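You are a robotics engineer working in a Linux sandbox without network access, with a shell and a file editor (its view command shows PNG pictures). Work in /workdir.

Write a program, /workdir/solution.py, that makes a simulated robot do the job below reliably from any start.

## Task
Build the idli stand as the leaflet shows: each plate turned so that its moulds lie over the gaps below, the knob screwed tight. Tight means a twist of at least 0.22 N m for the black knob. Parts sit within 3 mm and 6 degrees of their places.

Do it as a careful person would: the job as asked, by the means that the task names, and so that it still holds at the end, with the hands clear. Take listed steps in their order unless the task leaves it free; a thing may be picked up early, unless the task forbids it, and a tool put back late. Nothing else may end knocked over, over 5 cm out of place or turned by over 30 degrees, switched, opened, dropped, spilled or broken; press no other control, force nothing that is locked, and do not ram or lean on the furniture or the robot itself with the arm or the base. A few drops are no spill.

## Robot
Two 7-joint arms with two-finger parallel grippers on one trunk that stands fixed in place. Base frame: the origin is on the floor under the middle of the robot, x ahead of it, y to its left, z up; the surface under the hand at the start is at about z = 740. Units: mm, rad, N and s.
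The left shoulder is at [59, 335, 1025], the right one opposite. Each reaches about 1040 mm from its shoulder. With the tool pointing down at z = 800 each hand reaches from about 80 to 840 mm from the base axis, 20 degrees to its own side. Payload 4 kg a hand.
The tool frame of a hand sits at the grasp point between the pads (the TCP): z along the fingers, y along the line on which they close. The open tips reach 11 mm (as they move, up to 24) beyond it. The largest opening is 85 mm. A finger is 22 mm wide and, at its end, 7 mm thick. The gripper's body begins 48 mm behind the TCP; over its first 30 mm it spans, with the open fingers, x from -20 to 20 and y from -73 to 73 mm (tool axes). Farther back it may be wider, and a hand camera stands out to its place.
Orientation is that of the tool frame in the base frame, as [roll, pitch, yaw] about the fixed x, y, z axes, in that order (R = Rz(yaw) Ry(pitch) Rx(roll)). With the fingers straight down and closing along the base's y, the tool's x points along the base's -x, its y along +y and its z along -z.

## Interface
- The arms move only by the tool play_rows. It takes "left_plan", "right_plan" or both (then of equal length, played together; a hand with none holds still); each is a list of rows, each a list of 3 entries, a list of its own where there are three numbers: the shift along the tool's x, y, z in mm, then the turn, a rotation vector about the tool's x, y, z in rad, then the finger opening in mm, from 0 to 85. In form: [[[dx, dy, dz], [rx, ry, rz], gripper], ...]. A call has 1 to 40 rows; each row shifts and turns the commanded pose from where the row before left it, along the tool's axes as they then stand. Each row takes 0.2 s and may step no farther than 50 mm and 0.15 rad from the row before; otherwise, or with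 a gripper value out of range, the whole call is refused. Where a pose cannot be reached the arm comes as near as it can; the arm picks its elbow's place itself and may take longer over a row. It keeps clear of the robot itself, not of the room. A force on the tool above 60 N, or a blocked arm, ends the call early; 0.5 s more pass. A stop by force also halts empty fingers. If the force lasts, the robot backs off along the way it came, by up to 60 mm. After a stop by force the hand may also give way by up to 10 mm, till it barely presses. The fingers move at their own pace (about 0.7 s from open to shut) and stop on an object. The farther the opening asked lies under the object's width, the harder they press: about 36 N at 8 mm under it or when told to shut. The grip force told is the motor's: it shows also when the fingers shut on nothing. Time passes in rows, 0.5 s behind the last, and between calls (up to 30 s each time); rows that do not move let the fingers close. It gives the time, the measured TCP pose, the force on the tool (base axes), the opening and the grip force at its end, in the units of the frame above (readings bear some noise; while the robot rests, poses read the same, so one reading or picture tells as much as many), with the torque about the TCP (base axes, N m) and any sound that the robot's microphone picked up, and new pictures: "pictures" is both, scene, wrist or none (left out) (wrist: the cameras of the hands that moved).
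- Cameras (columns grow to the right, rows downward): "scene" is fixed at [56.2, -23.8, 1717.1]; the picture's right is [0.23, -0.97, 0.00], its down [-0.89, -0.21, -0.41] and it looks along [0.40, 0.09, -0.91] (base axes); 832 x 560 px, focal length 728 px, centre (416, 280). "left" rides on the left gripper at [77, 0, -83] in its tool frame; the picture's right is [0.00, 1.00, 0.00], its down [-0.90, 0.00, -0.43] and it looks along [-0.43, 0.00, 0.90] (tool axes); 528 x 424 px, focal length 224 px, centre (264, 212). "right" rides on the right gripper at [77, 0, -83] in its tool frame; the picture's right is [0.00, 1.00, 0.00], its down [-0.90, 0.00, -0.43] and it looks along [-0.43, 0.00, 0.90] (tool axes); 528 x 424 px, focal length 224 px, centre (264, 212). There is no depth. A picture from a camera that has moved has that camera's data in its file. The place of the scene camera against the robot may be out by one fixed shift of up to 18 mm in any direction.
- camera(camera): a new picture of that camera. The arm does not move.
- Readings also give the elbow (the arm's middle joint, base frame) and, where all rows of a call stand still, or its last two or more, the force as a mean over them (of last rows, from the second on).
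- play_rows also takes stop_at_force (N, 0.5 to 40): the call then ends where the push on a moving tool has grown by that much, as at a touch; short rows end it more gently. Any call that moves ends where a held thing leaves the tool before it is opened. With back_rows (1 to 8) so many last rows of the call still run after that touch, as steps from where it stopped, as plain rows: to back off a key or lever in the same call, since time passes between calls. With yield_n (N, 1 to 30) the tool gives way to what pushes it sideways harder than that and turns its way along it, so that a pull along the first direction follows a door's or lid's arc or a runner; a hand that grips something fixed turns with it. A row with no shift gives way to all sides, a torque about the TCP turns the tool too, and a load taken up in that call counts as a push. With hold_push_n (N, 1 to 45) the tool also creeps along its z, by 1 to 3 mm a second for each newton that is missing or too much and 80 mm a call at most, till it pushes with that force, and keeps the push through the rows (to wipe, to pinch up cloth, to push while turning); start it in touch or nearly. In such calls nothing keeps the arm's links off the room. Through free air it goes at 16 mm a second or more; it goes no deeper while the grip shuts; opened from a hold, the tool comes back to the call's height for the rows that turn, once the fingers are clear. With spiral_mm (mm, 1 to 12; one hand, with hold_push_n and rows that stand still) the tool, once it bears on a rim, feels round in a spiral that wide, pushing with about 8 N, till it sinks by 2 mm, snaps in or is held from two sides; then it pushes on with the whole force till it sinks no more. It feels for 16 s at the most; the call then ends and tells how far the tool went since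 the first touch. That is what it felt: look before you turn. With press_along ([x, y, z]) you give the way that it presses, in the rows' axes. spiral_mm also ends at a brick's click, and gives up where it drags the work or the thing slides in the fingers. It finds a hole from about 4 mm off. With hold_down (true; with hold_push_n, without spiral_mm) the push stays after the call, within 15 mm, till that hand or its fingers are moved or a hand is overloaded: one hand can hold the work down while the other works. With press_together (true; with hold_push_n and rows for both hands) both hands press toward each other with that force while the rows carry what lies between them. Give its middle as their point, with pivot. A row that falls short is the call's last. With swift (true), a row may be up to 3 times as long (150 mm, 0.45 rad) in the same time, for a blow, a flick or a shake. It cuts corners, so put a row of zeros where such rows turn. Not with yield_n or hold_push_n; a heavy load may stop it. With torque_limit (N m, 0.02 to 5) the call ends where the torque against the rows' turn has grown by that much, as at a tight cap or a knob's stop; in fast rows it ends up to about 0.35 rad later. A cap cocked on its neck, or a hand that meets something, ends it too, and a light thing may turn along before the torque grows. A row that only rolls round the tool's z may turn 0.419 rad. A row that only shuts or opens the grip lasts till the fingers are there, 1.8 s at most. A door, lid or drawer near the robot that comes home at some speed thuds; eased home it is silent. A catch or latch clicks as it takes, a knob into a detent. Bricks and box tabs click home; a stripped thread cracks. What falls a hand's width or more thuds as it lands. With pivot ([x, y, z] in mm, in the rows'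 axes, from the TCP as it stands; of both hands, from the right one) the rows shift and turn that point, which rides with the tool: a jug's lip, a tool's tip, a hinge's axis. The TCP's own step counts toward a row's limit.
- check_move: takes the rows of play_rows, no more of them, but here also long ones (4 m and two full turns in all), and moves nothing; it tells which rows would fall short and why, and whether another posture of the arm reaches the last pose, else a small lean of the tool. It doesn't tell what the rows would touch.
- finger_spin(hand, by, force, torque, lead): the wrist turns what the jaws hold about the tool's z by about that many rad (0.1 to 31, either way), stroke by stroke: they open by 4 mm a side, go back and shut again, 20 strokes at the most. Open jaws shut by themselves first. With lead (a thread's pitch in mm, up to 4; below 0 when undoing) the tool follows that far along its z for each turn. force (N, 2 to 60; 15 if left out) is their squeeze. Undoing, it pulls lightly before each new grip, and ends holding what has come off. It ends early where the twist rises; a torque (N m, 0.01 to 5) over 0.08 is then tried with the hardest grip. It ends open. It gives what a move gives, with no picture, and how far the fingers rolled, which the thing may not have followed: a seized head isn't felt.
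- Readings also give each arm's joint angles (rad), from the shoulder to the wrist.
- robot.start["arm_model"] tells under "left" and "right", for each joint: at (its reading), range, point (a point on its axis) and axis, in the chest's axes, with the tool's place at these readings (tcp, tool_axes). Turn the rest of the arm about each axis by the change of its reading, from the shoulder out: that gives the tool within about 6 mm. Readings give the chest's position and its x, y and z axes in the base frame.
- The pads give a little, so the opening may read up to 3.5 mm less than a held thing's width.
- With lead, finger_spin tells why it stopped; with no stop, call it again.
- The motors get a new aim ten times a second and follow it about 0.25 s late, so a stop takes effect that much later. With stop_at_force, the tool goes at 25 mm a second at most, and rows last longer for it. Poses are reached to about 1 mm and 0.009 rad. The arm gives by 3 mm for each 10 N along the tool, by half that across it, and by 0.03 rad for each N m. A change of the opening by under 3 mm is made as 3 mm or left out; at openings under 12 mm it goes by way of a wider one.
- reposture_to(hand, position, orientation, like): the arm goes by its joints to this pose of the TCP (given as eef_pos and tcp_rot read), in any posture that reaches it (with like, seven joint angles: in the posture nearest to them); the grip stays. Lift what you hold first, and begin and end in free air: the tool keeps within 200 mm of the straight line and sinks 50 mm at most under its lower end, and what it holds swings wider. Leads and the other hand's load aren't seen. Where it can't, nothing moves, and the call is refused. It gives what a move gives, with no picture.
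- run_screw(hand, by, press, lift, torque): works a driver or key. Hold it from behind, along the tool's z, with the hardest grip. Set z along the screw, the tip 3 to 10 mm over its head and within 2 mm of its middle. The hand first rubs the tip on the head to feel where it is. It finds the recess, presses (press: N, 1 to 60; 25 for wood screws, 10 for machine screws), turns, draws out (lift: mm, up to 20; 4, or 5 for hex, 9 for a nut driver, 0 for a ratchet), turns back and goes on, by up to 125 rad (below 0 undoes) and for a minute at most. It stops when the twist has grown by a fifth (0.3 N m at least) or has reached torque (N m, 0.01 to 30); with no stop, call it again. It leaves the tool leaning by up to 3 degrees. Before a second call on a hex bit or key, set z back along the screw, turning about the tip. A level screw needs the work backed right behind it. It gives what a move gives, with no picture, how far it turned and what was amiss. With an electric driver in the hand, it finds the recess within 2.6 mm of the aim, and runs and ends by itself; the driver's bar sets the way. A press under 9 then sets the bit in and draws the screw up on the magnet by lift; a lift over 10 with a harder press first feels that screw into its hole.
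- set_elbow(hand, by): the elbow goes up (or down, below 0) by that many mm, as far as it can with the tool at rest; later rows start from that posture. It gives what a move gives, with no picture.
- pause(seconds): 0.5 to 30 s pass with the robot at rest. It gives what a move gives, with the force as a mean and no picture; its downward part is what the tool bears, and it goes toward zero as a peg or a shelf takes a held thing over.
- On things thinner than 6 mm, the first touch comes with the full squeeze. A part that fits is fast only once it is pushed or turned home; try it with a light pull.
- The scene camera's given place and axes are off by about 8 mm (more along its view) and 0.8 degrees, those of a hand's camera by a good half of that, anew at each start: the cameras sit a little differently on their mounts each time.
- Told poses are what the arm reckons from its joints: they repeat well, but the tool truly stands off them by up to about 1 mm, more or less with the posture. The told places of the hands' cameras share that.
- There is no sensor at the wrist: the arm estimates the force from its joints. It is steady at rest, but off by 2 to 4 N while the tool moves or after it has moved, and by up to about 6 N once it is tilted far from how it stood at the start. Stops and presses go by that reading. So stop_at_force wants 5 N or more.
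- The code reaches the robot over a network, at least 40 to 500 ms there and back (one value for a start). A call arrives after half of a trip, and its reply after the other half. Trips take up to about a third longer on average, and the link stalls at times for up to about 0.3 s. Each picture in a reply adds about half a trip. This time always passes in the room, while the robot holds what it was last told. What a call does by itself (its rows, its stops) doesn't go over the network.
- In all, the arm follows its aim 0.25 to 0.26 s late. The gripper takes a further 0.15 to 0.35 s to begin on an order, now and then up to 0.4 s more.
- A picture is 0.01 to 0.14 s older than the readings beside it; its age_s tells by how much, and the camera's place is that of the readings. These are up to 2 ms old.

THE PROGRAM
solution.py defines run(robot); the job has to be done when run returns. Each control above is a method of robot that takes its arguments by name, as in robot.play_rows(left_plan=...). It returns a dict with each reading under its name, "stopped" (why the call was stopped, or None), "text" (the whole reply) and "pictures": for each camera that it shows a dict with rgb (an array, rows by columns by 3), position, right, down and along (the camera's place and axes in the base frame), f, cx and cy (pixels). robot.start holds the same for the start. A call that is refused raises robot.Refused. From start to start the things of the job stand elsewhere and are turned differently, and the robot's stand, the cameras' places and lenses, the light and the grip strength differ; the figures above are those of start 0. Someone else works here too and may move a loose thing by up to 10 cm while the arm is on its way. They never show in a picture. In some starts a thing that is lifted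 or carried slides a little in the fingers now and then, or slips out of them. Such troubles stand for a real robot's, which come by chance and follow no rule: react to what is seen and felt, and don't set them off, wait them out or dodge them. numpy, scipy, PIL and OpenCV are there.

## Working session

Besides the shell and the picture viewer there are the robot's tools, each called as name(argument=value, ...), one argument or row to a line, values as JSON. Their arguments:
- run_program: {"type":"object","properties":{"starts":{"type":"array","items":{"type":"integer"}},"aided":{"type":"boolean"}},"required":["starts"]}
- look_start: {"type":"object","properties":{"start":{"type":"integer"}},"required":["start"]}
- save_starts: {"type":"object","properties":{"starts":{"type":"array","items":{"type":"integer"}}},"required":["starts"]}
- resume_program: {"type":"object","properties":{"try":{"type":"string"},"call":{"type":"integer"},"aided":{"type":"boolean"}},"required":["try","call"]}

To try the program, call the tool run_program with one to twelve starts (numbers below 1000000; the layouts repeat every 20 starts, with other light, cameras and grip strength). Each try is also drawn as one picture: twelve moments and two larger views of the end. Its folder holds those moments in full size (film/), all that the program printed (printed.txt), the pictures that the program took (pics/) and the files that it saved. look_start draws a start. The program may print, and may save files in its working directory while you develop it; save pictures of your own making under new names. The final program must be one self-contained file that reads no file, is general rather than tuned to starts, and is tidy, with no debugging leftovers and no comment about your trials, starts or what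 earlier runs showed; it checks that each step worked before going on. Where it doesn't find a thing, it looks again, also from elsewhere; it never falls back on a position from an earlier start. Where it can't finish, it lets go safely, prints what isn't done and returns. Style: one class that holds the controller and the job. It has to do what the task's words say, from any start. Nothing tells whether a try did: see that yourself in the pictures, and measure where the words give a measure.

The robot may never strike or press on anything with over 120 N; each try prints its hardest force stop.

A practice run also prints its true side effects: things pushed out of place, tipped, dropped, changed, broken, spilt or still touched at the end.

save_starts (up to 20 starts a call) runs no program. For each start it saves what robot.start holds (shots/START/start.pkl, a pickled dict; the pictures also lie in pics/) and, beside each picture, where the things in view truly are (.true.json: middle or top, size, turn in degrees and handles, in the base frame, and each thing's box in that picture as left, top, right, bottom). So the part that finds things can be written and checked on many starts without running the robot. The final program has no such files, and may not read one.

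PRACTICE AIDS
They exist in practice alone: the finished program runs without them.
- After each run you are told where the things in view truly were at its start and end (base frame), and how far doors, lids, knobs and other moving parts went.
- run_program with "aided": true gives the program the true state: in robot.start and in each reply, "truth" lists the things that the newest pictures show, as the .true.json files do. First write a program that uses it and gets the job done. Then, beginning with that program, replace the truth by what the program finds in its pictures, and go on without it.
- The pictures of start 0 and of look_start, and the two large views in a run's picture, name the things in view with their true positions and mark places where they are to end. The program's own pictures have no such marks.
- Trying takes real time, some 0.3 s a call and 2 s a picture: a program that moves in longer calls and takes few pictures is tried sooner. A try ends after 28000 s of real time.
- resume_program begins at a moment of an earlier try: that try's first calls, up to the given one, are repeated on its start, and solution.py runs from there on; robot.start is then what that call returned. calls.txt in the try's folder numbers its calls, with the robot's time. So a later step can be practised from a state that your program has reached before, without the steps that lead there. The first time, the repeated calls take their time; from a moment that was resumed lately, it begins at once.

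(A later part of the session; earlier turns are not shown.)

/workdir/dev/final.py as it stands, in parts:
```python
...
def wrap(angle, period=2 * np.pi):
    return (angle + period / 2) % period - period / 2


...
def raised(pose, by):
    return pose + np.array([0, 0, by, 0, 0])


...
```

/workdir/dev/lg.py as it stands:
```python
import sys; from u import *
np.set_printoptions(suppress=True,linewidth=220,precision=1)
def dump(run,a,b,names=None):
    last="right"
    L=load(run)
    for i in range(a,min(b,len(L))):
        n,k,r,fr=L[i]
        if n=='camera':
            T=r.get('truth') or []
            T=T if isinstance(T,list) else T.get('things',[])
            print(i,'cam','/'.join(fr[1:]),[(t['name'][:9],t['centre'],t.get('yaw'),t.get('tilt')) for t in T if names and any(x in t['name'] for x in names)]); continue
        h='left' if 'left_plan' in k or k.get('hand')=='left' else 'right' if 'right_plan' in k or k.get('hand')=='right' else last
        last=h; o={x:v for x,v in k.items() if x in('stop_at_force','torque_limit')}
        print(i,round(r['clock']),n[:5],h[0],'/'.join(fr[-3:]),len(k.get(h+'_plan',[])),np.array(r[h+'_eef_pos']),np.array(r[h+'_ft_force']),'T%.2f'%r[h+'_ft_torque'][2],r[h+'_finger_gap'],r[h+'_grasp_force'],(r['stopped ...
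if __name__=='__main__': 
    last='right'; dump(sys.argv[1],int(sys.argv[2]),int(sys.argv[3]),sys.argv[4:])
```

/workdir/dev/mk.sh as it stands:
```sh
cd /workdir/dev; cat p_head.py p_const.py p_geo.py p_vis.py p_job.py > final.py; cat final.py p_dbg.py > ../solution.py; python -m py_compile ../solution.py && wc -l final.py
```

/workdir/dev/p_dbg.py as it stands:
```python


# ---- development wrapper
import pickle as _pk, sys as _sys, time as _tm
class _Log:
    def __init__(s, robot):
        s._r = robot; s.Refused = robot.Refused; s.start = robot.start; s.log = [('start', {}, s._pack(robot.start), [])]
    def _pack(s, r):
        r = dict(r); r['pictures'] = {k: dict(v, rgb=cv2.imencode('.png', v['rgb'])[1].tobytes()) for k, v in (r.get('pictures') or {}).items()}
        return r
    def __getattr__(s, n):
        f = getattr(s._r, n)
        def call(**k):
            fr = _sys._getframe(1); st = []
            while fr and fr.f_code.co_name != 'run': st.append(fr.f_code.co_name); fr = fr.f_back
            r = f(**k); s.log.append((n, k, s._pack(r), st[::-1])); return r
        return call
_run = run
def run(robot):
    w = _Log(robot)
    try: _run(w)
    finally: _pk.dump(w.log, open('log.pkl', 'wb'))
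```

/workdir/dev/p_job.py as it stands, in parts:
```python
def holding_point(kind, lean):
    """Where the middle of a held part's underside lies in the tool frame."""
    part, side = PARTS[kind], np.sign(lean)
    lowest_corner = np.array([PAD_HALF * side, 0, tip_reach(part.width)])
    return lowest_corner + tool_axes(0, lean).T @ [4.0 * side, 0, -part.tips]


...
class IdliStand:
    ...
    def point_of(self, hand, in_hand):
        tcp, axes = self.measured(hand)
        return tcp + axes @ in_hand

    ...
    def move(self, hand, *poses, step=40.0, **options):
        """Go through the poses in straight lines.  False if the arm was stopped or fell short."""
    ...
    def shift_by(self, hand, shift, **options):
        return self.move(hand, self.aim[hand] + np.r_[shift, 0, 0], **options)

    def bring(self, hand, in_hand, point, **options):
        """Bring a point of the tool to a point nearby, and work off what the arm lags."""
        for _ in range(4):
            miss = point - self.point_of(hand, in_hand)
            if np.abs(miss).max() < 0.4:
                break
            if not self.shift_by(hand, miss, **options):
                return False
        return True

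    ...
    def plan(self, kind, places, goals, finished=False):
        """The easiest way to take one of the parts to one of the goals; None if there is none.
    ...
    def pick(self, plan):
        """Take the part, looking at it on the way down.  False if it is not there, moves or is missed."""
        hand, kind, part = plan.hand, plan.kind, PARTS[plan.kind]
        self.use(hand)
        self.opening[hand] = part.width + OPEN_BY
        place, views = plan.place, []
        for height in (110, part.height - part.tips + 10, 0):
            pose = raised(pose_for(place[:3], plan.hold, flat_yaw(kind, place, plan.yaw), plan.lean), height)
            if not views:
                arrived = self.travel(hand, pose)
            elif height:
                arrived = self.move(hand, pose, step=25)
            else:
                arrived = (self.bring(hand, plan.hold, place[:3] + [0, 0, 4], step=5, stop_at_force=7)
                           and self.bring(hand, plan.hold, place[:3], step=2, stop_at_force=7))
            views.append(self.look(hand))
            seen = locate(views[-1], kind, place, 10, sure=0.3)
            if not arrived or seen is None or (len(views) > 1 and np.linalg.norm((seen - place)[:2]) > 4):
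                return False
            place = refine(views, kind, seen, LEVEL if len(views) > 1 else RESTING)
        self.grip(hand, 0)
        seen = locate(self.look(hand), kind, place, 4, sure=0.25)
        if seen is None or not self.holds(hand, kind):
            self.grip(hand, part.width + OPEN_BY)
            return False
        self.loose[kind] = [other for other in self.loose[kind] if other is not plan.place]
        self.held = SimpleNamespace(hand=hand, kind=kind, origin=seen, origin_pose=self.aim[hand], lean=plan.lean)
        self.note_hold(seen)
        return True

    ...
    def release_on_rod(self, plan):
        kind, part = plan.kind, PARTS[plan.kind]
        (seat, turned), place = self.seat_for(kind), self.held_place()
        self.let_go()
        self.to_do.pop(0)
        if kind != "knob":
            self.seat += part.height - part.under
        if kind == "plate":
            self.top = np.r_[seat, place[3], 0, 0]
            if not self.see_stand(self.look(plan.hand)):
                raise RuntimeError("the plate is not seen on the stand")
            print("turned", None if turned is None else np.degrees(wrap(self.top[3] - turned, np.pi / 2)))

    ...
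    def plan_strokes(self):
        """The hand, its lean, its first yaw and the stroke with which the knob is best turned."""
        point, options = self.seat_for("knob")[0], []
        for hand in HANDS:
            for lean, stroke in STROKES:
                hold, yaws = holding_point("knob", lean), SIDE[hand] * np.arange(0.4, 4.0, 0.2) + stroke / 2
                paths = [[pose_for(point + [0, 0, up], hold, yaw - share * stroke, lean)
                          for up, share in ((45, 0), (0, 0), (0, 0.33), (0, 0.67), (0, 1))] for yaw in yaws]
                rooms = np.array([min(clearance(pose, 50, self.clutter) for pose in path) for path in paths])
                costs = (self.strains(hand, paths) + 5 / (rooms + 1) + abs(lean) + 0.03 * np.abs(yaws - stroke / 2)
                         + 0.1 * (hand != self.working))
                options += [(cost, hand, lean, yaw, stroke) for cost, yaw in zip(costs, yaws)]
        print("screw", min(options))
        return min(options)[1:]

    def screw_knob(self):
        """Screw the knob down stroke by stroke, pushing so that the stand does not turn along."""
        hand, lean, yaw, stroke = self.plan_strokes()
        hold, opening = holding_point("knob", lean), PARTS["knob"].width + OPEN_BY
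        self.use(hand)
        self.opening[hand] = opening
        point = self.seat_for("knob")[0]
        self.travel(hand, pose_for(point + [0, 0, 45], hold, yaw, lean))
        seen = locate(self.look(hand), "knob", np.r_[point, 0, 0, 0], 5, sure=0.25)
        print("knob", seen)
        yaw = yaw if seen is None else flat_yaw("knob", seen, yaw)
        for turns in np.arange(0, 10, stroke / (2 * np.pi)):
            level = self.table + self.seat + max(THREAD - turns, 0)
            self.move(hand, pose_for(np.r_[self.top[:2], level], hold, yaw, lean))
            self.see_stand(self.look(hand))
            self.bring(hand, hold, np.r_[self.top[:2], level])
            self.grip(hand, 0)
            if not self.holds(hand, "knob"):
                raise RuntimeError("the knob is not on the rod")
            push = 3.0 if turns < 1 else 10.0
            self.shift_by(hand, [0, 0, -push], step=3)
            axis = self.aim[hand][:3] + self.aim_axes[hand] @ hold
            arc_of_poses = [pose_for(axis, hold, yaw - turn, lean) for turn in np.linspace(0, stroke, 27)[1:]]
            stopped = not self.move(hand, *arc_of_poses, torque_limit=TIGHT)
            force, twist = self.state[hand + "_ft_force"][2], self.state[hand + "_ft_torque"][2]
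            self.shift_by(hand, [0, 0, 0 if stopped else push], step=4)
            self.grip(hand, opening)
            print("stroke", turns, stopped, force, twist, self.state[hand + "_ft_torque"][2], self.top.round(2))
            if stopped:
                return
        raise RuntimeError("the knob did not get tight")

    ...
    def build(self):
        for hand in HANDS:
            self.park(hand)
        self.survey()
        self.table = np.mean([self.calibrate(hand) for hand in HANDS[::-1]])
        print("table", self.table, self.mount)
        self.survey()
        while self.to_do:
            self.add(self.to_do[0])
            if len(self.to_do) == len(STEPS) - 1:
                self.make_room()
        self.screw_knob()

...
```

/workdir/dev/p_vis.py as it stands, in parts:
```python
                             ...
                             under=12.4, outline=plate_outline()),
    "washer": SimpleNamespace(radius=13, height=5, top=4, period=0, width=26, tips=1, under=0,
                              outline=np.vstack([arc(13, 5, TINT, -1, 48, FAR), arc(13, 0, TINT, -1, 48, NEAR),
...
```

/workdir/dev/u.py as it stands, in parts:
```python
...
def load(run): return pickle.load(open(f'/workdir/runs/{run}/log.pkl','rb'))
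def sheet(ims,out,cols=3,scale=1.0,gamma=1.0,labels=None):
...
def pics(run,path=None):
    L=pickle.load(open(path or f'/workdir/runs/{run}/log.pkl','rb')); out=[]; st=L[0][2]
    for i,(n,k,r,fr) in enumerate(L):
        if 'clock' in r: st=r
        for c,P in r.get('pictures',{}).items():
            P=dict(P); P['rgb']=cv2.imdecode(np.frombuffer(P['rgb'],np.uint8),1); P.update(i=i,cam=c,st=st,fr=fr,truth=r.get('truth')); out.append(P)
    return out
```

```bash
cd /workdir/dev && python lg.py 010_start0 333 356 washer; python lg.py 010_start0 476 517 washer; python lg.py 010_start0 653 676 knob
```

```text
333 cam add/release_on_rod/look/picture [('red washe', [386.0, 7.0, 742.0], -23.0, 0)]
334 458 play_ l use/park/move 14 [ 360.5  480.3 1079.3] [-2.1 -0.3  1. ] T-0.15 85.3 0.1 
335 459 repos l add/use/park 0 [ 360.4  480.1 1079.8] [-2.1 -0.3  1.4] T-0.05 85.3 0.1 
336 463 play_ r pick/travel/move 16 [384.2   8.7 878. ] [ 0.6  0.  -3.1] T0.08 42.4 0.0 
337 464 pause r add/pick/look 0 [384.2   8.7 878. ] [ 0.6  0.1 -3.1] T0.07 42.4 0.0 
338 cam add/pick/look/picture [('red washe', [386.0, 7.0, 742.0], -23.0, 0)]
339 466 play_ r add/pick/move 4 [384.9   8.5 781.8] [0.9 1.2 0.4] T0.03 42.4 0.0 
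340 467 pause r add/pick/look 0 [383.8   8.2 782.1] [ 0.9  0.9 -0.2] T0.00 42.4 0.0 
341 cam add/pick/look/picture [('red washe', [386.0, 7.0, 742.0], -23.0, 0)]
342 469 play_ r bring/shift_by/move 3 [384.    7.6 770.7] [ 0.3  0.7 -0.2] T0.06 42.4 0.1 
343 469 play_ r bring/shift_by/move 1 [384.2   7.6 772. ] [ 0.5  0.5 -0.7] T0.03 42.4 0.0 
344 470 play_ r bring/shift_by/move 1 [384.2   7.7 770.8] [ 0.7  0.6 -1.1] T0.00 42.4 0.0 
345 471 play_ r bring/shift_by/move 1 [383.8   8.6 771.7] [ 0.1  1.4 -2.2] T0.02 42.4 0.0 
346 472 play_ r bring/shift_by/move 3 [384.3   7.7 767.5] [ 0.7  1.3 -1.7] T-0.01 42.4 0.1 
347 474 pause r add/pick/look 0 [384.3   7.7 767.7] [ 0.7  1.3 -1.7] T-0.01 42.4 0.1 
348 cam add/pick/look/picture [('red washe', [386.0, 7.0, 742.0], -23.0, 0)]
349 476 play_ r add/pick/grip 1 [383.9   8.4 770.4] [-0.3  0.   3.8] T0.04 0.0 26.4 
350 477 pause r add/pick/look 0 [383.9   8.4 770.4] [-0.3  0.   3.8] T0.03 0.0 26.0 
351 cam add/pick/look/picture [('red washe', [390.0, 11.0, 742.0], -22.0, 0)]
352 479 play_ r add/pick/grip 1 [383.7   8.2 770.4] [ 0.7  1.4 -2.2] T0.09 42.1 0.1 
353 481 play_ r rise/shift_by/move 9 [383.9   7.5 972.5] [-1.   0.5 -2.5] T0.07 85.3 0.0 
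354 483 play_ r survey/travel/move 6 [ 370.5 -170.4 1050.6] [-0.3  2.5 -1.5] T0.02 85.3 0.2 
355 484 pause r add/survey/look 0 [ 370.5 -170.4 1050.4] [-0.1  2.4 -2. ] T-0.03 85.3 0.2 
476 665 play_ r add/pick/move 4 [403.4  42.2 784.1] [-0.8  0.6 -0.9] T-0.02 42.4 0.0 
477 666 pause r add/pick/look 0 [403.4  42.3 784. ] [-0.8  0.6 -0.8] T-0.01 42.4 0.0 
478 cam add/pick/look/picture [('red washe', [404.0, 41.0, 742.0], -19.0, 0)]
479 668 play_ r bring/shift_by/move 3 [403.   41.6 770.9] [-0.8 -0.8  0.1] T0.15 42.4 0.1 
480 669 play_ r bring/shift_by/move 3 [403.2  41.7 767.5] [-0.9  0.5  0.3] T0.06 42.4 0.0 
481 670 play_ r bring/shift_by/move 1 [403.4  40.7 766.6] [-0.6  1.   0.4] T-0.05 42.4 0.1 
482 671 play_ r bring/shift_by/move 1 [403.1  41.6 766.5] [-0.5 -0.1 -0.9] T0.16 42.4 0.1 
483 672 play_ r bring/shift_by/move 1 [403.3  40.6 767.6] [-0.1  0.8 -0.3] T0.08 42.4 0.1 
484 673 pause r add/pick/look 0 [403.3  40.5 767.4] [-0.1  0.8 -0.4] T0.08 42.4 0.1 
485 cam add/pick/look/picture [('red washe', [404.0, 41.0, 742.0], -19.0, 0)]
486 675 play_ r add/pick/grip 1 [403.3  40.6 768.1] [0.4 0.8 1.9] T0.07 24.4 36.2 
487 676 pause r add/pick/look 0 [403.2  40.6 768.1] [0.4 0.8 2. ] T0.08 24.4 35.8 
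488 cam add/pick/look/picture [('red washe', [404.0, 40.0, 743.0], -15.0, 1)]
489 679 play_ r rise/shift_by/move 9 [403.   40.  975.2] [-0.8  2.1 -2.8] T0.02 24.4 36.4 
490 680 play_ r thread/travel/move 4 [509.5 -10.4 966.7] [ 0.7  3.6 -0.7] T-0.16 24.4 35.8 
491 682 pause r add/thread/look 0 [509.2 -10.1 966.8] [ 0.7  3.6 -0.7] T-0.16 24.4 35.9 
492 cam add/thread/look/picture [('red washe', [510.0, -11.0, 942.0], -18.0, 1)]
493 683 play_ r add/thread/move 1 [507.2  -8.4 951.1] [ 0.3  1.5 -2.4] T-0.11 24.4 36.2 
494 684 play_ r bring/shift_by/move 3 [506.7  -9.2 940.4] [-0.7  0.6 -1. ] T0.03 24.4 36.3 
495 686 play_ r lower/shift_by/move 9 [507.   -9.  922.7] [0.1 1.2 1.5] T0.01 24.4 35.9 
496 689 play_ r lower/shift_by/move 15 [507.   -8.8 919.7] [-0.3  0.7  1.9] T0.07 24.4 36.0 stopped in row 9 (right hand): the force on the to
497 690 play_ r release_on_rod/let_go/grip 1 [507.   -8.7 919.7] [-0.1  1.   1.2] T0.05 42.1 0.1 
498 692 play_ r rise/shift_by/move 3 [506.6  -9.  972.6] [-0.8  0.7 -4.2] T0.08 42.1 0.0 
499 694 play_ r pick/travel/move 9 [360.  -87.5 885.7] [ 0.  -0.3 -2.1] T-0.05 49.9 0.1 
500 696 pause r add/pick/look 0 [360.3 -87.4 885.9] [-0.1 -0.4 -1.8] T-0.05 49.9 0.1 
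501 cam add/pick/look/picture [('red washe', [509.0, -11.0, 892.0], -16.0, 0)]
502 697 play_ r add/pick/move 4 [361.7 -88.8 804.6] [ 1.   4.  -0.4] T-0.01 49.9 0.0 
503 698 pause r add/pick/look 0 [361.9 -88.7 805.1] [ 0.9  4.1 -0.5] T0.04 49.9 0.1 
504 cam add/pick/look/picture [('red washe', [509.0, -11.0, 892.0], -16.0, 0)]
505 700 play_ r bring/shift_by/move 5 [361.1 -87.8 780.4] [0.4 2.7 0.8] T-0.01 49.9 0.1 
506 701 play_ r bring/shift_by/move 1 [362.3 -87.8 780.2] [-0.5  2.3  0. ] T0.08 49.9 0.0 
507 702 play_ r bring/shift_by/move 1 [361.1 -88.  780.2] [-0.5  2.3 -0.4] T0.06 49.9 0.1 
508 703 play_ r bring/shift_by/move 1 [361.2 -88.  780.2] [-0.5  2.3 -0.5] T0.05 49.9 0.0 
509 704 play_ r bring/shift_by/move 3 [361.5 -88.2 775.6] [-1.5  1.5  1.5] T-0.01 49.9 0.1 
510 705 play_ r bring/shift_by/move 1 [361.6 -88.2 776.8] [-0.5  1.6  0.2] T-0.04 49.9 0.0 
511 706 play_ r bring/shift_by/move 1 [361.5 -88.2 775.7] [-0.5  1.9  0.1] T0.05 49.9 0.1 
512 707 play_ r bring/shift_by/move 1 [361.6 -88.3 775.8] [-0.6  1.9  0.1] T0.06 49.9 0.1 
513 708 pause r add/pick/look 0 [361.6 -88.3 775.8] [-0.6  1.8  0.1] T0.06 49.9 0.0 
514 cam add/pick/look/picture [('red washe', [509.0, -11.0, 892.0], -16.0, 0)]
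515 710 play_ r add/pick/grip 1 [361.5 -88.3 776.3] [-1.1  0.9  0.5] T0.07 34.1 35.0 
516 711 pause r add/pick/look 0 [361.5 -88.3 776.3] [-1.1  0.8  0.5] T0.07 34.1 35.0 
653 965 play_ r build/screw_knob/move 26 [509.2 -13.9 931.9] [-1.9  4.  -2.3] T0.08 49.7 0.0 
654 967 pause r build/screw_knob/look 0 [508.  -13.2 932.1] [-1.5  4.3 -1.6] T0.05 49.7 0.0 
655 cam screw_knob/look/picture [('black kno', [508.0, -14.0, 910.0], 2.0, 0)]
656 968 play_ r bring/shift_by/move 1 [507.9 -13.2 932. ] [-1.5  4.3 -1.6] T0.05 49.7 0.1 
657 969 play_ r bring/shift_by/move 1 [509.2 -12.9 930.8] [-1.8  2.9 -1.7] T0.02 49.7 0.0 
658 969 play_ r bring/shift_by/move 1 [508.  -13.3 931.6] [-0.8  3.5 -2.4] T0.00 49.7 0.1 
659 971 play_ r build/screw_knob/grip 1 [507.9 -13.  931.8] [-1.3  3.9 -2.3] T0.05 33.5 35.8 
660 972 play_ r screw_knob/shift_by/move 4 [507.8 -12.9 931.7] [-3.6  0.4 14.1] T0.07 33.5 35.5 
661 978 play_ r build/screw_knob/move 26 [508.4 -12.4 931.4] [-2.   0.6 14.9] T0.14 33.5 35.6 
662 979 play_ r screw_knob/shift_by/move 3 [508.3 -12.6 931.5] [ 1.7  3.8 -0.2] T0.06 33.5 36.4 
663 981 play_ r build/screw_knob/grip 1 [507.3 -13.  931.4] [-0.2  1.6 -0.6] T0.03 50.7 0.1 
664 986 play_ r build/screw_knob/move 26 [508.  -13.5 931.3] [ 1.8  2.4 -1.3] T-0.04 50.7 0.0 
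665 988 pause r build/screw_knob/look 0 [507.6 -13.3 931.1] [ 2.3  0.8 -1.5] T0.00 50.7 0.0 
666 cam screw_knob/look/picture [('black kno', [508.0, -14.0, 909.0], -178.0, 0)]
667 989 play_ r bring/shift_by/move 1 [507.6 -13.3 931.1] [ 2.4  0.8 -1.4] T0.00 50.7 0.1 
668 990 play_ r bring/shift_by/move 1 [508.8 -13.2 931.1] [ 2.1  1.  -1.6] T0.02 50.7 0.0 
669 991 play_ r bring/shift_by/move 1 [507.8 -13.3 931.1] [ 1.9  2.5 -1.8] T0.02 50.7 0.0 
670 992 play_ r build/screw_knob/grip 1 [507.7 -13.1 931.4] [ 2.   2.4 -1.4] T0.04 33.5 35.7 
671 994 play_ r screw_knob/shift_by/move 4 [507.7 -13.1 931.3] [-0.4 -1.  15. ] T0.06 33.5 35.8 
672 996 play_ r build/screw_knob/move 26 [507.4 -12.8 931.2] [-2.   0.9 -0.7] T0.04 33.5 36.1 stopped in row 8 (right hand): the torque grew by 
673 997 play_ r screw_knob/shift_by/move 1 [507.4 -12.8 931.2] [-2.5  0.6 -0.8] T0.04 33.5 36.2 
674 999 play_ r build/screw_knob/grip 1 [508.1 -12.4 931.2] [-0.7  1.8 -0.4] T-0.04 50.7 0.1 
675 1000 play_ r rise/shift_by/move 2 [507.8 -12.3 972.7] [ 0.1  0.5 -3.1] T-0.02 50.7 0.0 
```

```bash
cd /workdir/dev && python - <<'E'
from u import *
P={p['i']:p for p in pics('010_start0')}
ims=[P[i]['rgb'][170:330,164:364] for i in (348,351,380,383,485,488)]
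sheet(ims,'/workdir/dev/o.png',3,2.4,0.6)
E
python lg.py 010_start0 377 385 washer;python lg.py 010_start0 411 418 washer; python lg.py 010_start0 448 455 washer
```

```text
377 520 play_ r bring/shift_by/move 1 [389.5  13.8 771.2] [-1.1  1.3 -1.6] T0.11 42.4 0.1 
378 521 play_ r bring/shift_by/move 2 [389.3  14.3 767.4] [-0.7  1.2 -0.7] T0.06 42.4 0.0 
379 522 pause r add/pick/look 0 [389.4  14.2 767.8] [-0.7  1.3 -0.7] T0.04 42.4 0.0 
380 cam add/pick/look/picture [('red washe', [391.0, 14.0, 742.0], -22.0, 0)]
381 524 play_ r add/pick/grip 1 [388.7  14.5 770.6] [-2.  -0.1  4. ] T0.19 0.0 25.9 
382 526 pause r add/pick/look 0 [388.7  14.5 770.6] [-2.  -0.2  4. ] T0.20 0.0 26.1 
383 cam add/pick/look/picture [('red washe', [394.0, 16.0, 742.0], -22.0, 0)]
384 528 play_ r add/pick/grip 1 [388.7  14.3 770.7] [ 0.1  0.4 -2.3] T0.06 42.1 0.1 
411 571 play_ r bring/shift_by/move 1 [395.1  20.5 771.3] [ 0.   1.8 -1.8] T-0.09 42.4 0.0 
412 572 play_ r bring/shift_by/move 3 [395.   20.7 767.6] [ 0.   2.  -1.2] T0.01 42.4 0.1 
413 573 pause r add/pick/look 0 [395.   20.7 767.7] [ 0.1  2.  -1.2] T0.00 42.4 0.0 
414 cam add/pick/look/picture [('red washe', [396.0, 20.0, 742.0], -23.0, 0)]
415 575 play_ r add/pick/grip 1 [395.1  21.3 770.4] [-0.4  2.5  5.2] T-0.02 0.0 25.5 
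416 576 pause r add/pick/look 0 [395.1  21.3 770.4] [-0.4  2.5  5.3] T-0.03 0.0 25.9 
417 cam add/pick/look/picture [('red washe', [398.0, 30.0, 742.0], -24.0, 0)]
448 622 play_ r bring/shift_by/move 1 [396.6  29.6 767.3] [-2.2  1.7 -1.4] T0.04 42.1 0.1 
449 623 play_ r bring/shift_by/move 1 [395.4  30.8 767.6] [-1.3  2.5 -1.8] T0.01 42.1 0.0 
450 624 pause r add/pick/look 0 [395.5  30.8 767.5] [-1.2  2.4 -1.8] T0.00 42.1 0.1 
451 cam add/pick/look/picture [('red washe', [398.0, 30.0, 742.0], -24.0, 0)]
452 626 play_ r add/pick/grip 1 [395.   31.4 770.5] [-1.7  1.2  5.6] T-0.02 0.0 25.6 
453 628 pause r add/pick/look 0 [395.   31.4 770.5] [-1.7  1.1  5.6] T-0.02 0.0 25.7 
454 cam add/pick/look/picture [('red washe', [402.0, 37.0, 742.0], -18.0, 0)]
```

View /workdir/dev/o.png

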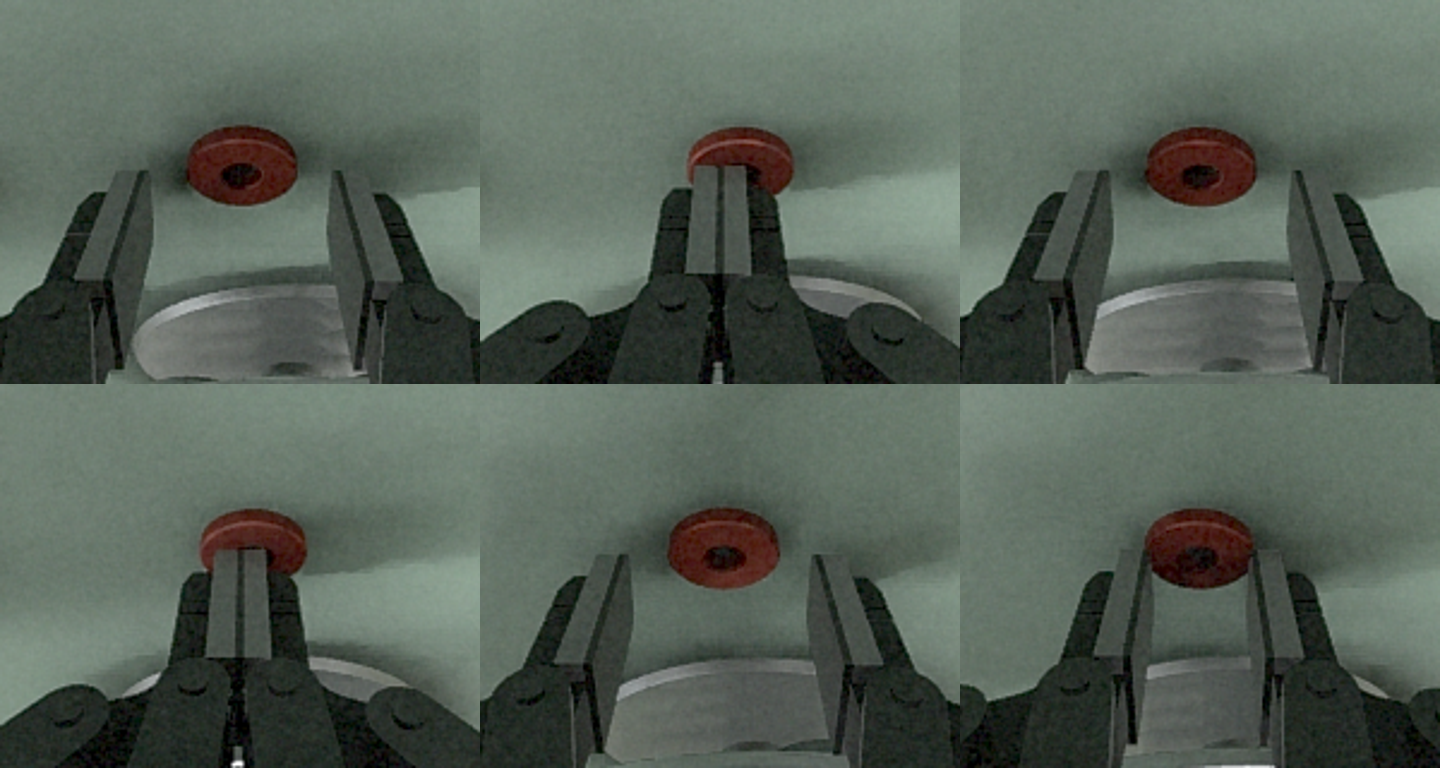

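```bash
cd /workdir/dev && python - <<'E'
from u import *
L=load('010_start0'); print(L[672][2]['text'][:700]); print(L[672][2].keys())
s=open('p_vis.py').read()
s=s.replace("width=26, tips=1,","width=26, tips=-1.5,")
open('p_vis.py','w').write(s)
s=open('p_job.py').read()
s=s.replace("[4.0 * side, 0, -part.tips]","[(2.0 if kind == \"washer\" else 4.0) * side, 0, -part.tips]")
s=s.replace('''        for _ in range(4):
            miss = point - self.point_of(hand, in_hand)
            if np.abs(miss).max() < 0.4:
                break
            if not self.shift_by(hand, miss, **options):
''','''        for gain in (1.0, 0.8, 0.6):
            miss = point - self.point_of(hand, in_hand)
            if np.abs(miss).max() < 0.6:
                break
            if not self.shift_by(hand, gain * miss, **options):
''')
s=s.replace('''(self.bring(hand, plan.hold, place[:3] + [0, 0, 4], step=5, stop_at_force=7)
''','''(self.move(hand, raised(pose, 4), step=5, stop_at_force=7)
''')
s=s.replace('''            force, twist = self.state[hand + "_ft_force"][2], self.state[hand + "_ft_torque"][2]
''','''            force, twist = self.state[hand + "_ft_force"][2], self.state[hand + "_ft_torque"][2]
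            turned = yaw - self.aim[hand][3]
''')
s=s.replace('''            print("stroke", turns, stopped, force, twist, self.state[hand + "_ft_torque"][2], self.top.round(2))
            if stopped:
''','''            print("stroke", turns, round(turned, 2), force, twist, self.state[hand + "_ft_torque"][2], round(np.degrees(self.top[3])))
            if stopped and turned < 0.4:
''')
s=s.replace('print("table", self.table, self.mount)','print("table", round(self.table, 1))').replace('''        print("knob", seen)\n''','').replace('''        print("screw", min(options))\n''','')
s=s.replace('''print("turned", None if turned is None else np.degrees(wrap(self.top[3] - turned, np.pi / 2)))''','''print("turned", None if turned is None else np.degrees(wrap(self.top[3] - turned, np.pi / 2)).round(1))''')
open('p_job.py','w').write(s)
s=open('p_dbg.py').read()
s=s.replace('''    try: _run(w)
    finally: _pk.dump(w.log, open('log.pkl', 'wb'))''','''    import builtins, io
    out = []; real = builtins.print
    def pr(*a):
        out.append('%d ' % (len(w.log) - 1) + ' '.join(map(str, a)))
    globals()['print'] = pr
    try: _run(w)
    finally:
        _pk.dump(w.log, open('log.pkl', 'wb')); open('notes.txt', 'w').write('\\n'.join(out) + '\\n'); real(out[-1])''')
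open('p_dbg.py','w').write(s)
E
sh mk.sh
```

```text
clock: 996.4
left_eef_pos: [359.6, 480.1, 1080.2]
left_tcp_rot: [-3.14, -0.002, -1.941]
left_ft_force: [-0.8, -0.1, 0.8]
left_ft_torque: [-0.09, 0.02, 0.07]
left_finger_gap: 85.3
left_grasp_force: 0.1
left_joint angles: [-0.71, 0.07, -0.257, 1.679, 0.016, 1.395, 2.391]
left_elbow: [78.0, 352.0, 1444.9]
right_eef_pos: [507.4, -12.8, 931.2]
right_tcp_rot: [-3.138, 0.009, 3.126]
right_ft_force: [-2.0, 0.9, -0.7]
right_ft_torque: [-0.37, -0.31, 0.04]
right_finger_gap: 33.5
right_grasp_force: 36.1
right_joint angles: [0.169, 0.838, -0.935, 1.281, 0.672, 1.335, 2.039]
right_elbow: [365.9, -286.1, 1310.2]
right joints allow a turn about the tool's z of: [6.283, -1.222]
chest position: [-0.1, 0.1, 1
dict_keys(['stopped', 'text', 'clock', 'left_eef_pos', 'left_tcp_rot', 'left_ft_force', 'left_ft_torque', 'left_finger_gap', 'left_grasp_force', 'left_joint angles', 'left_elbow', 'right_eef_pos', 'right_tcp_rot', 'right_ft_force', 'right_ft_torque', 'right_finger_gap', 'right_grasp_force', 'right_joint angles', 'right_elbow', "right joints allow a turn about the tool's z of", 'chest position', 'chest axes', 'stopped in row 8 (right hand)', 'truth', 'pictures'])
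934 final.py
```

run_program(
  starts=[1,2,3,4,5,11],
  aided=true,
)

```text
start 1: the program ran to its end; ended at 627 s after 361 calls; force stops 0; side effects: none; picture: runs/011_start1/film.png
truly, at the start (base frame, mm): idli stand foot middle [416.0, -2.0, 823.0], turned -83.0 degrees; spacer sleeve middle [306.0, 53.0, 751.0], turned 18.0 degrees; idli plate middle [327.0, 192.0, 752.0], turned 108.0 degrees; spacer sleeve middle [537.0, 85.0, 751.0], turned 164.0 degrees; idli plate middle [344.0, -240.0, 752.0], turned 162.0 degrees; spacer sleeve middle [624.0, 28.0, 751.0], turned 119.0 degrees; idli plate middle [556.0, 209.0, 752.0], turned 82.0 degrees; spacer sleeve middle [297.0, -56.0, 751.0], turned -173.0 degrees; idli plate middle [541.0, -217.0, 752.0], turned 123.0 degrees; red washer middle [557.0, -32.0, 742.0], turned 106.0 degrees; black knob middle [258.0, 21.0, 755.0], turned -99.0 degrees; chilli chutney middle [480.0, -431.0, 757.0], turned -65.0 degrees; leaflet middle [786.0, 25.0, 873.0], turned -94.0 degrees; samosa middle [400.0, -430.0, 757.0], turned 21.0 degrees; steel tray middle [395.0, -470.0, 745.0], turned 90.0 degrees; samosa middle [316.0, -430.0, 757.0], turned 7.0 degrees
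truly, at the end (base frame, mm): idli stand foot middle [417.0, 0.0, 823.0], turned -83.0 degrees; idli plate middle [418.0, 0.0, 844.0], turned 132.0 degrees; spacer sleeve middle [418.0, 0.0, 867.0], turned 167.0 degrees; idli plate middle [393.0, -89.0, 770.0], turned 174.0 degrees; idli plate middle [417.0, 0.0, 809.0], turned 87.0 degrees; idli plate middle [417.0, 1.0, 775.0], turned 137.0 degrees; red washer middle [557.0, -32.0, 742.0], turned 106.0 degrees; black knob middle [258.0, 21.0, 755.0], turned -99.0 degrees; fennel cup middle [290.0, 490.0, 761.0], turned 170.0 degrees; samosa middle [391.0, -510.0, 757.0], turned -166.0 degrees; samosa middle [306.0, -510.0, 757.0], turned -180.0 degrees; samosa middle [400.0, -430.0, 757.0], turned 21.0 degrees; samosa middle [316.0, -430.0, 757.0], turned 7.0 degrees; steel tray middle [395.0, -470.0, 745.0], turned 90.0 degrees; turmeric cup middle [298.0, 582.0, 761.0], turned 130.0 degrees; mint chutney middle [480.0, -509.0, 757.0], turned -90.0 degrees
359 Not finished: the plate is nowhere to be seen.  Still to do: plate, washer, knob, tighten the knob.

start 2: the program ran to its end; ended at 879 s after 529 calls; force stops 0; side effects: none; picture: runs/011_start2/film.png
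truly, at the start (base frame, mm): idli stand foot middle [508.0, -45.0, 823.0], turned 90.0 degrees; spacer sleeve middle [312.0, -34.0, 751.0], turned -82.0 degrees; idli plate middle [383.0, 199.0, 752.0], turned -166.0 degrees; spacer sleeve middle [404.0, -117.0, 751.0], turned -31.0 degrees; idli plate middle [370.0, -251.0, 752.0], turned 93.0 degrees; spacer sleeve middle [514.0, 62.0, 751.0], turned 71.0 degrees; idli plate middle [598.0, 236.0, 752.0], turned 90.0 degrees; spacer sleeve middle [275.0, -81.0, 751.0], turned 160.0 degrees; idli plate middle [588.0, -276.0, 752.0], turned 122.0 degrees; red washer middle [455.0, 69.0, 742.0], turned 121.0 degrees; black knob middle [570.0, 78.0, 755.0], turned 143.0 degrees; chilli chutney middle [530.0, -481.0, 757.0], turned -65.0 degrees; samosa middle [450.0, -480.0, 757.0], turned 21.0 degrees; samosa middle [365.0, -481.0, 757.0], turned 7.0 degrees; steel tray middle [445.0, -520.0, 745.0], turned 90.0 degrees; mint chutney middle [530.0, -559.0, 757.0], turned -90.0 degrees
truly, at the end (base frame, mm): idli plate middle [503.0, -22.0, 842.0], turned -175.0 degrees; idli plate middle [502.0, -21.0, 808.0], turned 140.0 degrees; idli plate middle [502.0, -21.0, 876.0], turned 49.0 degrees; idli plate middle [502.0, -21.0, 774.0], turned 95.0 degrees; red washer middle [502.0, -21.0, 891.0], turned 76.0 degrees; black knob middle [502.0, -22.0, 909.0], turned 29.0 degrees; fennel cup middle [340.0, 440.0, 761.0], turned 170.0 degrees; turmeric cup middle [348.0, 532.0, 761.0], turned 130.0 degrees; samosa middle [365.0, -481.0, 757.0], turned 7.0 degrees; samosa middle [355.0, -560.0, 757.0], turned -180.0 degrees; samosa middle [450.0, -480.0, 757.0], turned 21.0 degrees; samosa middle [441.0, -560.0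, 757.0], turned -166.0 degrees; steel tray middle [445.0, -520.0, 745.0], turned 90.0 degrees; mustard cup middle [340.0, 624.0, 761.0], turned 90.0 degrees; chilli chutney middle [530.0, -481.0, 757.0], turned -65.0 degrees; spice tin lid middle [515.0, 440.0, 756.0], turned 90.0 degrees
526 The idli stand is built and its knob is tight.

start 3: the program ran to its end; ended at 760 s after 499 calls; force stops 0; side effects: none; picture: runs/011_start3/film.png
truly, at the start (base frame, mm): idli stand foot middle [475.0, 96.0, 823.0], turned 90.0 degrees; spacer sleeve middle [365.0, 41.0, 751.0], turned 158.0 degrees; idli plate middle [383.0, 326.0, 752.0], turned 108.0 degrees; spacer sleeve middle [282.0, 106.0, 751.0], turned -98.0 degrees; idli plate middle [355.0, -138.0, 752.0], turned -3.0 degrees; spacer sleeve middle [594.0, 94.0, 751.0], turned 60.0 degrees; idli plate middle [599.0, 277.0, 752.0], turned 96.0 degrees; spacer sleeve middle [291.0, 49.0, 751.0], turned -140.0 degrees; idli plate middle [581.0, -145.0, 752.0], turned 120.0 degrees; red washer middle [359.0, 94.0, 742.0], turned -2.0 degrees; black knob middle [349.0, -11.0, 755.0], turned 14.0 degrees; spice tin lid middle [515.0, 590.0, 756.0], turned 90.0 degrees; samosa middle [450.0, -330.0, 757.0], turned 21.0 degrees; samosa middle [365.0, -331.0, 757.0], turned 7.0 degrees; chilli chutney middle [530.0, -331.0, 757.0], turned -65.0 degrees; steel tray middle [445.0, -370.0, 745.0], turned 90.0 degrees
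truly, at the end (base frame, mm): idli stand foot middle [472.0, 121.0, 823.0], turned 77.0 degrees; idli plate middle [472.0, 122.0, 876.0], turned -4.0 degrees; idli plate middle [472.0, 121.0, 842.0], turned -48.0 degrees; idli plate middle [472.0, 121.0, 808.0], turned 88.0 degrees; idli plate middle [472.0, 121.0, 774.0], turned 134.0 degrees; red washer middle [472.0, 122.0, 891.0], turned 2.0 degrees; samosa middle [355.0, -410.0, 757.0], turned -180.0 degrees; samosa middle [441.0, -410.0, 757.0], turned -166.0 degrees; samosa middle [365.0, -331.0, 757.0], turned 7.0 degrees; steel tray middle [445.0, -370.0, 745.0], turned 90.0 degrees; samosa middle [450.0, -330.0, 757.0], turned 21.0 degrees; mint chutney middle [530.0, -409.0, 757.0], turned -90.0 degrees; spice tin lid middle [515.0, 590.0, 756.0], turned 90.0 degrees; chilli chutney middle [530.0, -331.0, 757.0], turned -65.0 degrees
496 The idli stand is built and its knob is tight.

start 4: the program ran to its end; ended at 812 s after 503 calls; force stops 0; side effects: none; picture: runs/011_start4/film.png
truly, at the start (base frame, mm): idli stand foot middle [441.0, 17.0, 823.0], turned 88.0 degrees; spacer sleeve middle [294.0, 43.0, 751.0], turned 48.0 degrees; idli plate middle [319.0, 229.0, 752.0], turned -2.0 degrees; spacer sleeve middle [582.0, -17.0, 751.0], turned -72.0 degrees; idli plate middle [344.0, -213.0, 752.0], turned 164.0 degrees; spacer sleeve middle [336.0, 115.0, 751.0], turned 171.0 degrees; idli plate middle [530.0, 207.0, 752.0], turned 84.0 degrees; spacer sleeve middle [384.0, 110.0, 751.0], turned 104.0 degrees; idli plate middle [540.0, -186.0, 752.0], turned 138.0 degrees; red washer middle [239.0, 36.0, 742.0], turned -161.0 degrees; black knob middle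 [315.0, -43.0, 755.0], turned -66.0 degrees; leaflet middle [778.0, -57.0, 873.0], turned -91.0 degrees; chilli chutney middle [480.0, -431.0, 757.0], turned -65.0 degrees; samosa middle [400.0, -430.0, 757.0], turned 21.0 degrees; steel tray middle [395.0, -470.0, 745.0], turned 90.0 degrees; samosa middle [315.0, -431.0, 757.0], turned 7.0 degrees
truly, at the end (base frame, mm): idli stand foot middle [466.0, 9.0, 823.0], turned 57.0 degrees; idli plate middle [466.0, 9.0, 842.0], turned -45.0 degrees; idli plate middle [466.0, 9.0, 808.0], turned -180.0 degrees; idli plate middle [466.0, 9.0, 876.0], turned 89.0 degrees; idli plate middle [466.0, 9.0, 774.0], turned 136.0 degrees; red washer middle [466.0, 9.0, 891.0], turned 172.0 degrees; black knob middle [466.0, 9.0, 909.0], turned -121.0 degrees; fennel cup middle [290.0, 490.0, 761.0], turned 170.0 degrees; samosa middle [391.0, -510.0, 757.0], turned -166.0 degrees; samosa middle [305.0, -510.0, 757.0], turned -180.0 degrees; samosa middle [400.0, -430.0, 757.0], turned 21.0 degrees; samosa middle [315.0, -431.0, 757.0], turned 7.0 degrees; steel tray middle [395.0, -470.0, 745.0], turned 90.0 degrees; turmeric cup middle [298.0, 582.0, 761.0], turned 130.0 degrees; mint chutney middle [480.0, -509.0, 757.0], turned -90.0 degrees; chilli chutney middle [480.0, -431.0, 757.0], turned -65.0 degrees
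500 The idli stand is built and its knob is tight.

start 5: the program ran to its end; ended at 824 s after 507 calls; force stops 0; side effects: none; picture: runs/011_start5/film.png
truly, at the start (base frame, mm): idli stand foot middle [557.0, 25.0, 823.0], turned -170.0 degrees; spacer sleeve middle [251.0, 29.0, 751.0], turned 50.0 degrees; idli plate middle [333.0, 205.0, 752.0], turned 115.0 degrees; spacer sleeve middle [278.0, -26.0, 751.0], turned -4.0 degrees; idli plate middle [357.0, -192.0, 752.0], turned 147.0 degrees; spacer sleeve middle [449.0, 27.0, 751.0], turned -78.0 degrees; idli plate middle [556.0, 211.0, 752.0], turned 75.0 degrees; spacer sleeve middle [403.0, -6.0, 751.0], turned -58.0 degrees; idli plate middle [540.0, -231.0, 752.0], turned 121.0 degrees; red washer middle [330.0, 47.0, 742.0], turned 101.0 degrees; black knob middle [323.0, -25.0, 755.0], turned -171.0 degrees; spice tin lid middle [465.0, 490.0, 756.0], turned 90.0 degrees; chilli chutney middle [480.0, -431.0, 757.0], turned -65.0 degrees; leaflet middle [783.0, 26.0, 873.0], turned -86.0 degrees; samosa middle [400.0, -430.0, 757.0], turned 21.0 degrees; fennel cup middle [290.0, 490.0, 761.0], turned 170.0 degrees
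truly, at the end (base frame, mm): idli plate middle [560.0, 23.0, 808.0], turned 79.0 degrees; idli plate middle [560.0, 23.0, 842.0], turned 124.0 degrees; idli plate middle [561.0, 23.0, 774.0], turned 35.0 degrees; idli plate middle [561.0, 23.0, 876.0], turned 168.0 degrees; red washer middle [561.0, 23.0, 891.0], turned 98.0 degrees; black knob middle [561.0, 24.0, 909.0], turned 161.0 degrees; fennel cup middle [290.0, 490.0, 761.0], turned 170.0 degrees; samosa middle [391.0, -510.0, 757.0], turned -166.0 degrees; samosa middle [400.0, -430.0, 757.0], turned 21.0 degrees; samosa middle [305.0, -510.0, 757.0], turned -180.0 degrees; samosa middle [315.0, -431.0, 757.0], turned 7.0 degrees; steel tray middle [395.0, -470.0, 745.0], turned 90.0 degrees; turmeric cup middle [298.0, 582.0, 761.0], turned 130.0 degrees; mint chutney middle [480.0, -509.0, 757.0], turned -90.0 degrees; chilli chutney middle [480.0, -431.0, 757.0], turned -65.0 degrees; spice tin lid middle [465.0, 490.0, 756.0], turned 90.0 degrees
504 The idli stand is built and its knob is tight.

start 11: the program ran to its end; ended at 786 s after 500 calls; force stops 0; side effects: none; picture: runs/011_start11/film.png
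truly, at the start (base frame, mm): idli stand foot middle [660.0, -6.0, 823.0], turned 176.0 degrees; spacer sleeve middle [318.0, -61.0, 751.0], turned -175.0 degrees; idli plate middle [412.0, 273.0, 752.0], turned -166.0 degrees; spacer sleeve middle [409.0, -87.0, 751.0], turned -162.0 degrees; idli plate middle [448.0, -240.0, 752.0], turned 150.0 degrees; spacer sleeve middle [400.0, -39.0, 751.0], turned -158.0 degrees; idli plate middle [645.0, 185.0, 752.0], turned 116.0 degrees; spacer sleeve middle [466.0, 128.0, 751.0], turned 84.0 degrees; idli plate middle [656.0, -226.0, 752.0], turned 130.0 degrees; red washer middle [493.0, 75.0, 742.0], turned 38.0 degrees; black knob middle [508.0, -11.0, 755.0], turned -110.0 degrees; fennel cup middle [390.0, 490.0, 761.0], turned 170.0 degrees; spice tin lid middle [565.0, 490.0, 756.0], turned 90.0 degrees; samosa middle [415.0, -431.0, 757.0], turned 7.0 degrees; samosa middle [500.0, -430.0, 757.0], turned 21.0 degrees
truly, at the end (base frame, mm): idli stand foot middle [671.0, -7.0, 823.0], turned 169.0 degrees; idli plate middle [671.0, -7.0, 877.0], turned 116.0 degrees; idli plate middle [671.0, -7.0, 808.0], turned -154.0 degrees; idli plate middle [671.0, -7.0, 774.0], turned 71.0 degrees; idli plate middle [671.0, -7.0, 842.0], turned 161.0 degrees; red washer middle [671.0, -7.0, 892.0], turned 32.0 degrees; black knob middle [671.0, -7.0, 912.0], turned -109.0 degrees; fennel cup middle [390.0, 490.0, 761.0], turned 170.0 degrees; samosa middle [405.0, -510.0, 757.0], turned -180.0 degrees; samosa middle [415.0, -431.0, 757.0], turned 7.0 degrees; turmeric cup middle [398.0, 582.0, 761.0], turned 130.0 degrees; samosa middle [491.0, -510.0, 757.0], turned -166.0 degrees; samosa middle [500.0, -430.0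, 757.0], turned 21.0 degrees; steel tray middle [495.0, -470.0, 745.0], turned 90.0 degrees; mustard cup middle [390.0, 674.0, 761.0], turned 90.0 degrees; spice tin lid middle [565.0, 490.0, 756.0], turned 90.0 degrees
497 The idli stand is built and its knob is tight.
```

```bash
cd /workdir/runs; tail -n 9 011_start1/notes.txt; for s in 2 3 4 11; do echo == $s; grep -v -E "hold|thread .* 0 0 True -?[01]\.|plan" 011_start$s/notes.txt | cut -d' ' -f1- | tr '\n' '|'; echo; done
```

```text
268 thread sleeve 0 0 True 0.9
270 plan plate right [328. 192.] 0.0 -0.09 0.36 0.0
290 hold plate [ 0.5   0.09 -0.14  0.   -0.    0.01]
295 thread plate 0 0 True 1.0
299 turned -1.0
299 plan sleeve right [539.  85.] 0.0 -1.86 -1.8 0.24
317 hold sleeve [ 0.09 -0.16  0.   -0.21  0.    0.  ]
323 thread sleeve 0 0 True 1.8
359 Not finished: the plate is nowhere to be seen.  Still to do: plate, washer, knob, tighten the knob.
== 2
59 table 740.5|152 turned None|209 turned 0.3|229 thread sleeve 0 0 True 70.4|234 thread sleeve 1.5 0 True -1.1|267 turned 0.2|323 turned -0.2|377 thread knob 0 0 True -2.0|390 stroke 0.0 3.14 5.0 -0.14 -0.2 -1|399 stroke 0.5 3.14 3.7 -0.04 -0.09 -3|408 stroke 1.0 3.14 12.7 -0.04 -0.04 -4|419 stroke 1.5 3.14 17.4 0.09 0.08 -3|430 stroke 2.0 3.14 14.2 0.0 -0.05 -3|439 stroke 2.5 3.14 14.6 -0.04 -0.02 -3|448 stroke 3.0 3.14 14.8 -0.06 -0.06 -3|457 stroke 3.5 3.14 14.9 -0.02 -0.08 -3|466 stroke 4.0 3.14 14.1 0.06 -0.07 -3|475 stroke 4.5 3.14 15.2 0.08 0.06 -1|486 stroke 5.0 3.14 15.6 0.04 -0.01 0|497 stroke 5.5 3.14 12.9 0.2 0.07 0|506 stroke 6.0 0.62 2.7 0.11 0.01 -2|515 stroke 6.5 0.44 1.4 0.05 0.13 -6|526 stroke 7.0 0.25 1.8 0.05 0.08 -28|526 The idli stand is built and its knob is tight.|
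== 3
59 table 740.8|131 turned None|151 thread sleeve 0 0 True 104.5|156 thread sleeve 1.5 0 True -0.8|189 turned -0.3|244 turned -0.1|302 turned -0.3|368 stroke 0.0 3.14 2.1 -0.01 -0.06 -79|377 stroke 0.5 3.14 3.1 -0.05 -0.06 -82|386 stroke 1.0 3.14 13.1 0.01 -0.04 -85|397 stroke 1.5 3.14 14.8 0.11 0.0 -85|407 stroke 2.0 3.14 13.8 0.07 0.0 -85|418 stroke 2.5 3.14 12.8 -0.02 -0.04 -86|429 stroke 3.0 3.14 13.6 0.02 -0.05 -86|438 stroke 3.5 3.14 15.0 -0.01 -0.06 -87|447 stroke 4.0 3.14 12.7 0.02 0.05 -87|456 stroke 4.5 3.14 13.5 0.01 -0.01 -88|466 stroke 5.0 3.14 14.9 -0.03 -0.05 -90|477 stroke 5.5 3.14 14.3 0.08 0.03 -90|486 stroke 6.0 0.47 -0.8 0.05 0.07 -93|496 stroke 6.5 0.22 -1.2 -0.03 0.04 -92|496 The idli stand is built and its knob is tight.|
== 4
59 table 741.3|129 turned None|185 turned 0.2|240 turned 0.1|296 turned 0.3|349 thread knob 0 0 True 5.3|352 thread knob 1.5 0 True 6.0|357 thread knob -1.5 0 True 5.9|361 thread knob 0 1.5 True -1.5|374 stroke 0.0 3.14 1.9 -0.04 -0.11 34|385 stroke 0.5 3.14 4.2 0.06 -0.01 32|394 stroke 1.0 3.14 17.9 -0.01 -0.06 29|404 stroke 1.5 3.14 18.5 0.0 -0.03 29|413 stroke 2.0 3.14 17.5 0.03 -0.04 29|424 stroke 2.5 3.14 15.3 0.09 0.01 29|433 stroke 3.0 3.14 16.3 -0.08 -0.08 27|442 stroke 3.5 3.14 15.3 -0.12 -0.14 27|453 stroke 4.0 3.14 16.6 -0.02 -0.06 26|462 stroke 4.5 3.14 18.0 0.06 -0.04 27|472 stroke 5.0 3.14 18.1 -0.02 -0.03 26|481 stroke 5.5 3.14 15.2 0.05 -0.09 27|490 stroke 6.0 1.04 -1.0 -0.14 -0.13 23|500 stroke 6.5 0.17 -1.3 -0.13 -0.16 9|500 The idli stand is built and its knob is tight.|
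== 11
59 table 740.9|94 thread sleeve 0 0 True 140.3|97 thread sleeve 1.5 0 True 139.8|100 thread sleeve -1.5 0 True 140.4|105 thread sleeve 0 1.5 True 140.4|110 thread sleeve 0 -1.5 True 0.2|142 turned None|202 turned 0.0|260 turned 0.5|317 turned 0.0|380 stroke 0.0 1.57 3.7 0.13 0.19 -56|389 stroke 0.25 1.57 3.8 0.24 0.2 -56|400 stroke 0.5 1.57 4.0 0.17 0.11 -56|409 stroke 0.75 1.57 2.0 0.27 0.14 -56|418 stroke 1.0 1.57 11.6 0.11 0.13 -58|429 stroke 1.25 1.57 11.6 0.2 0.28 -59|438 stroke 1.5 1.57 10.7 0.17 0.16 -59|449 stroke 1.75 1.57 12.6 0.22 0.27 -59|458 stroke 2.0 1.57 11.2 0.21 0.19 -59|468 stroke 2.25 1.57 11.5 0.19 0.15 -60|479 stroke 2.5 1.57 12.3 0.2 0.04 -62|488 stroke 2.75 1.57 11.0 0.18 0.1 -63|497 stroke 3.0 0.17 -2.2 0.12 0.15 -64|497 The idli stand is built and its knob is tight.|
```

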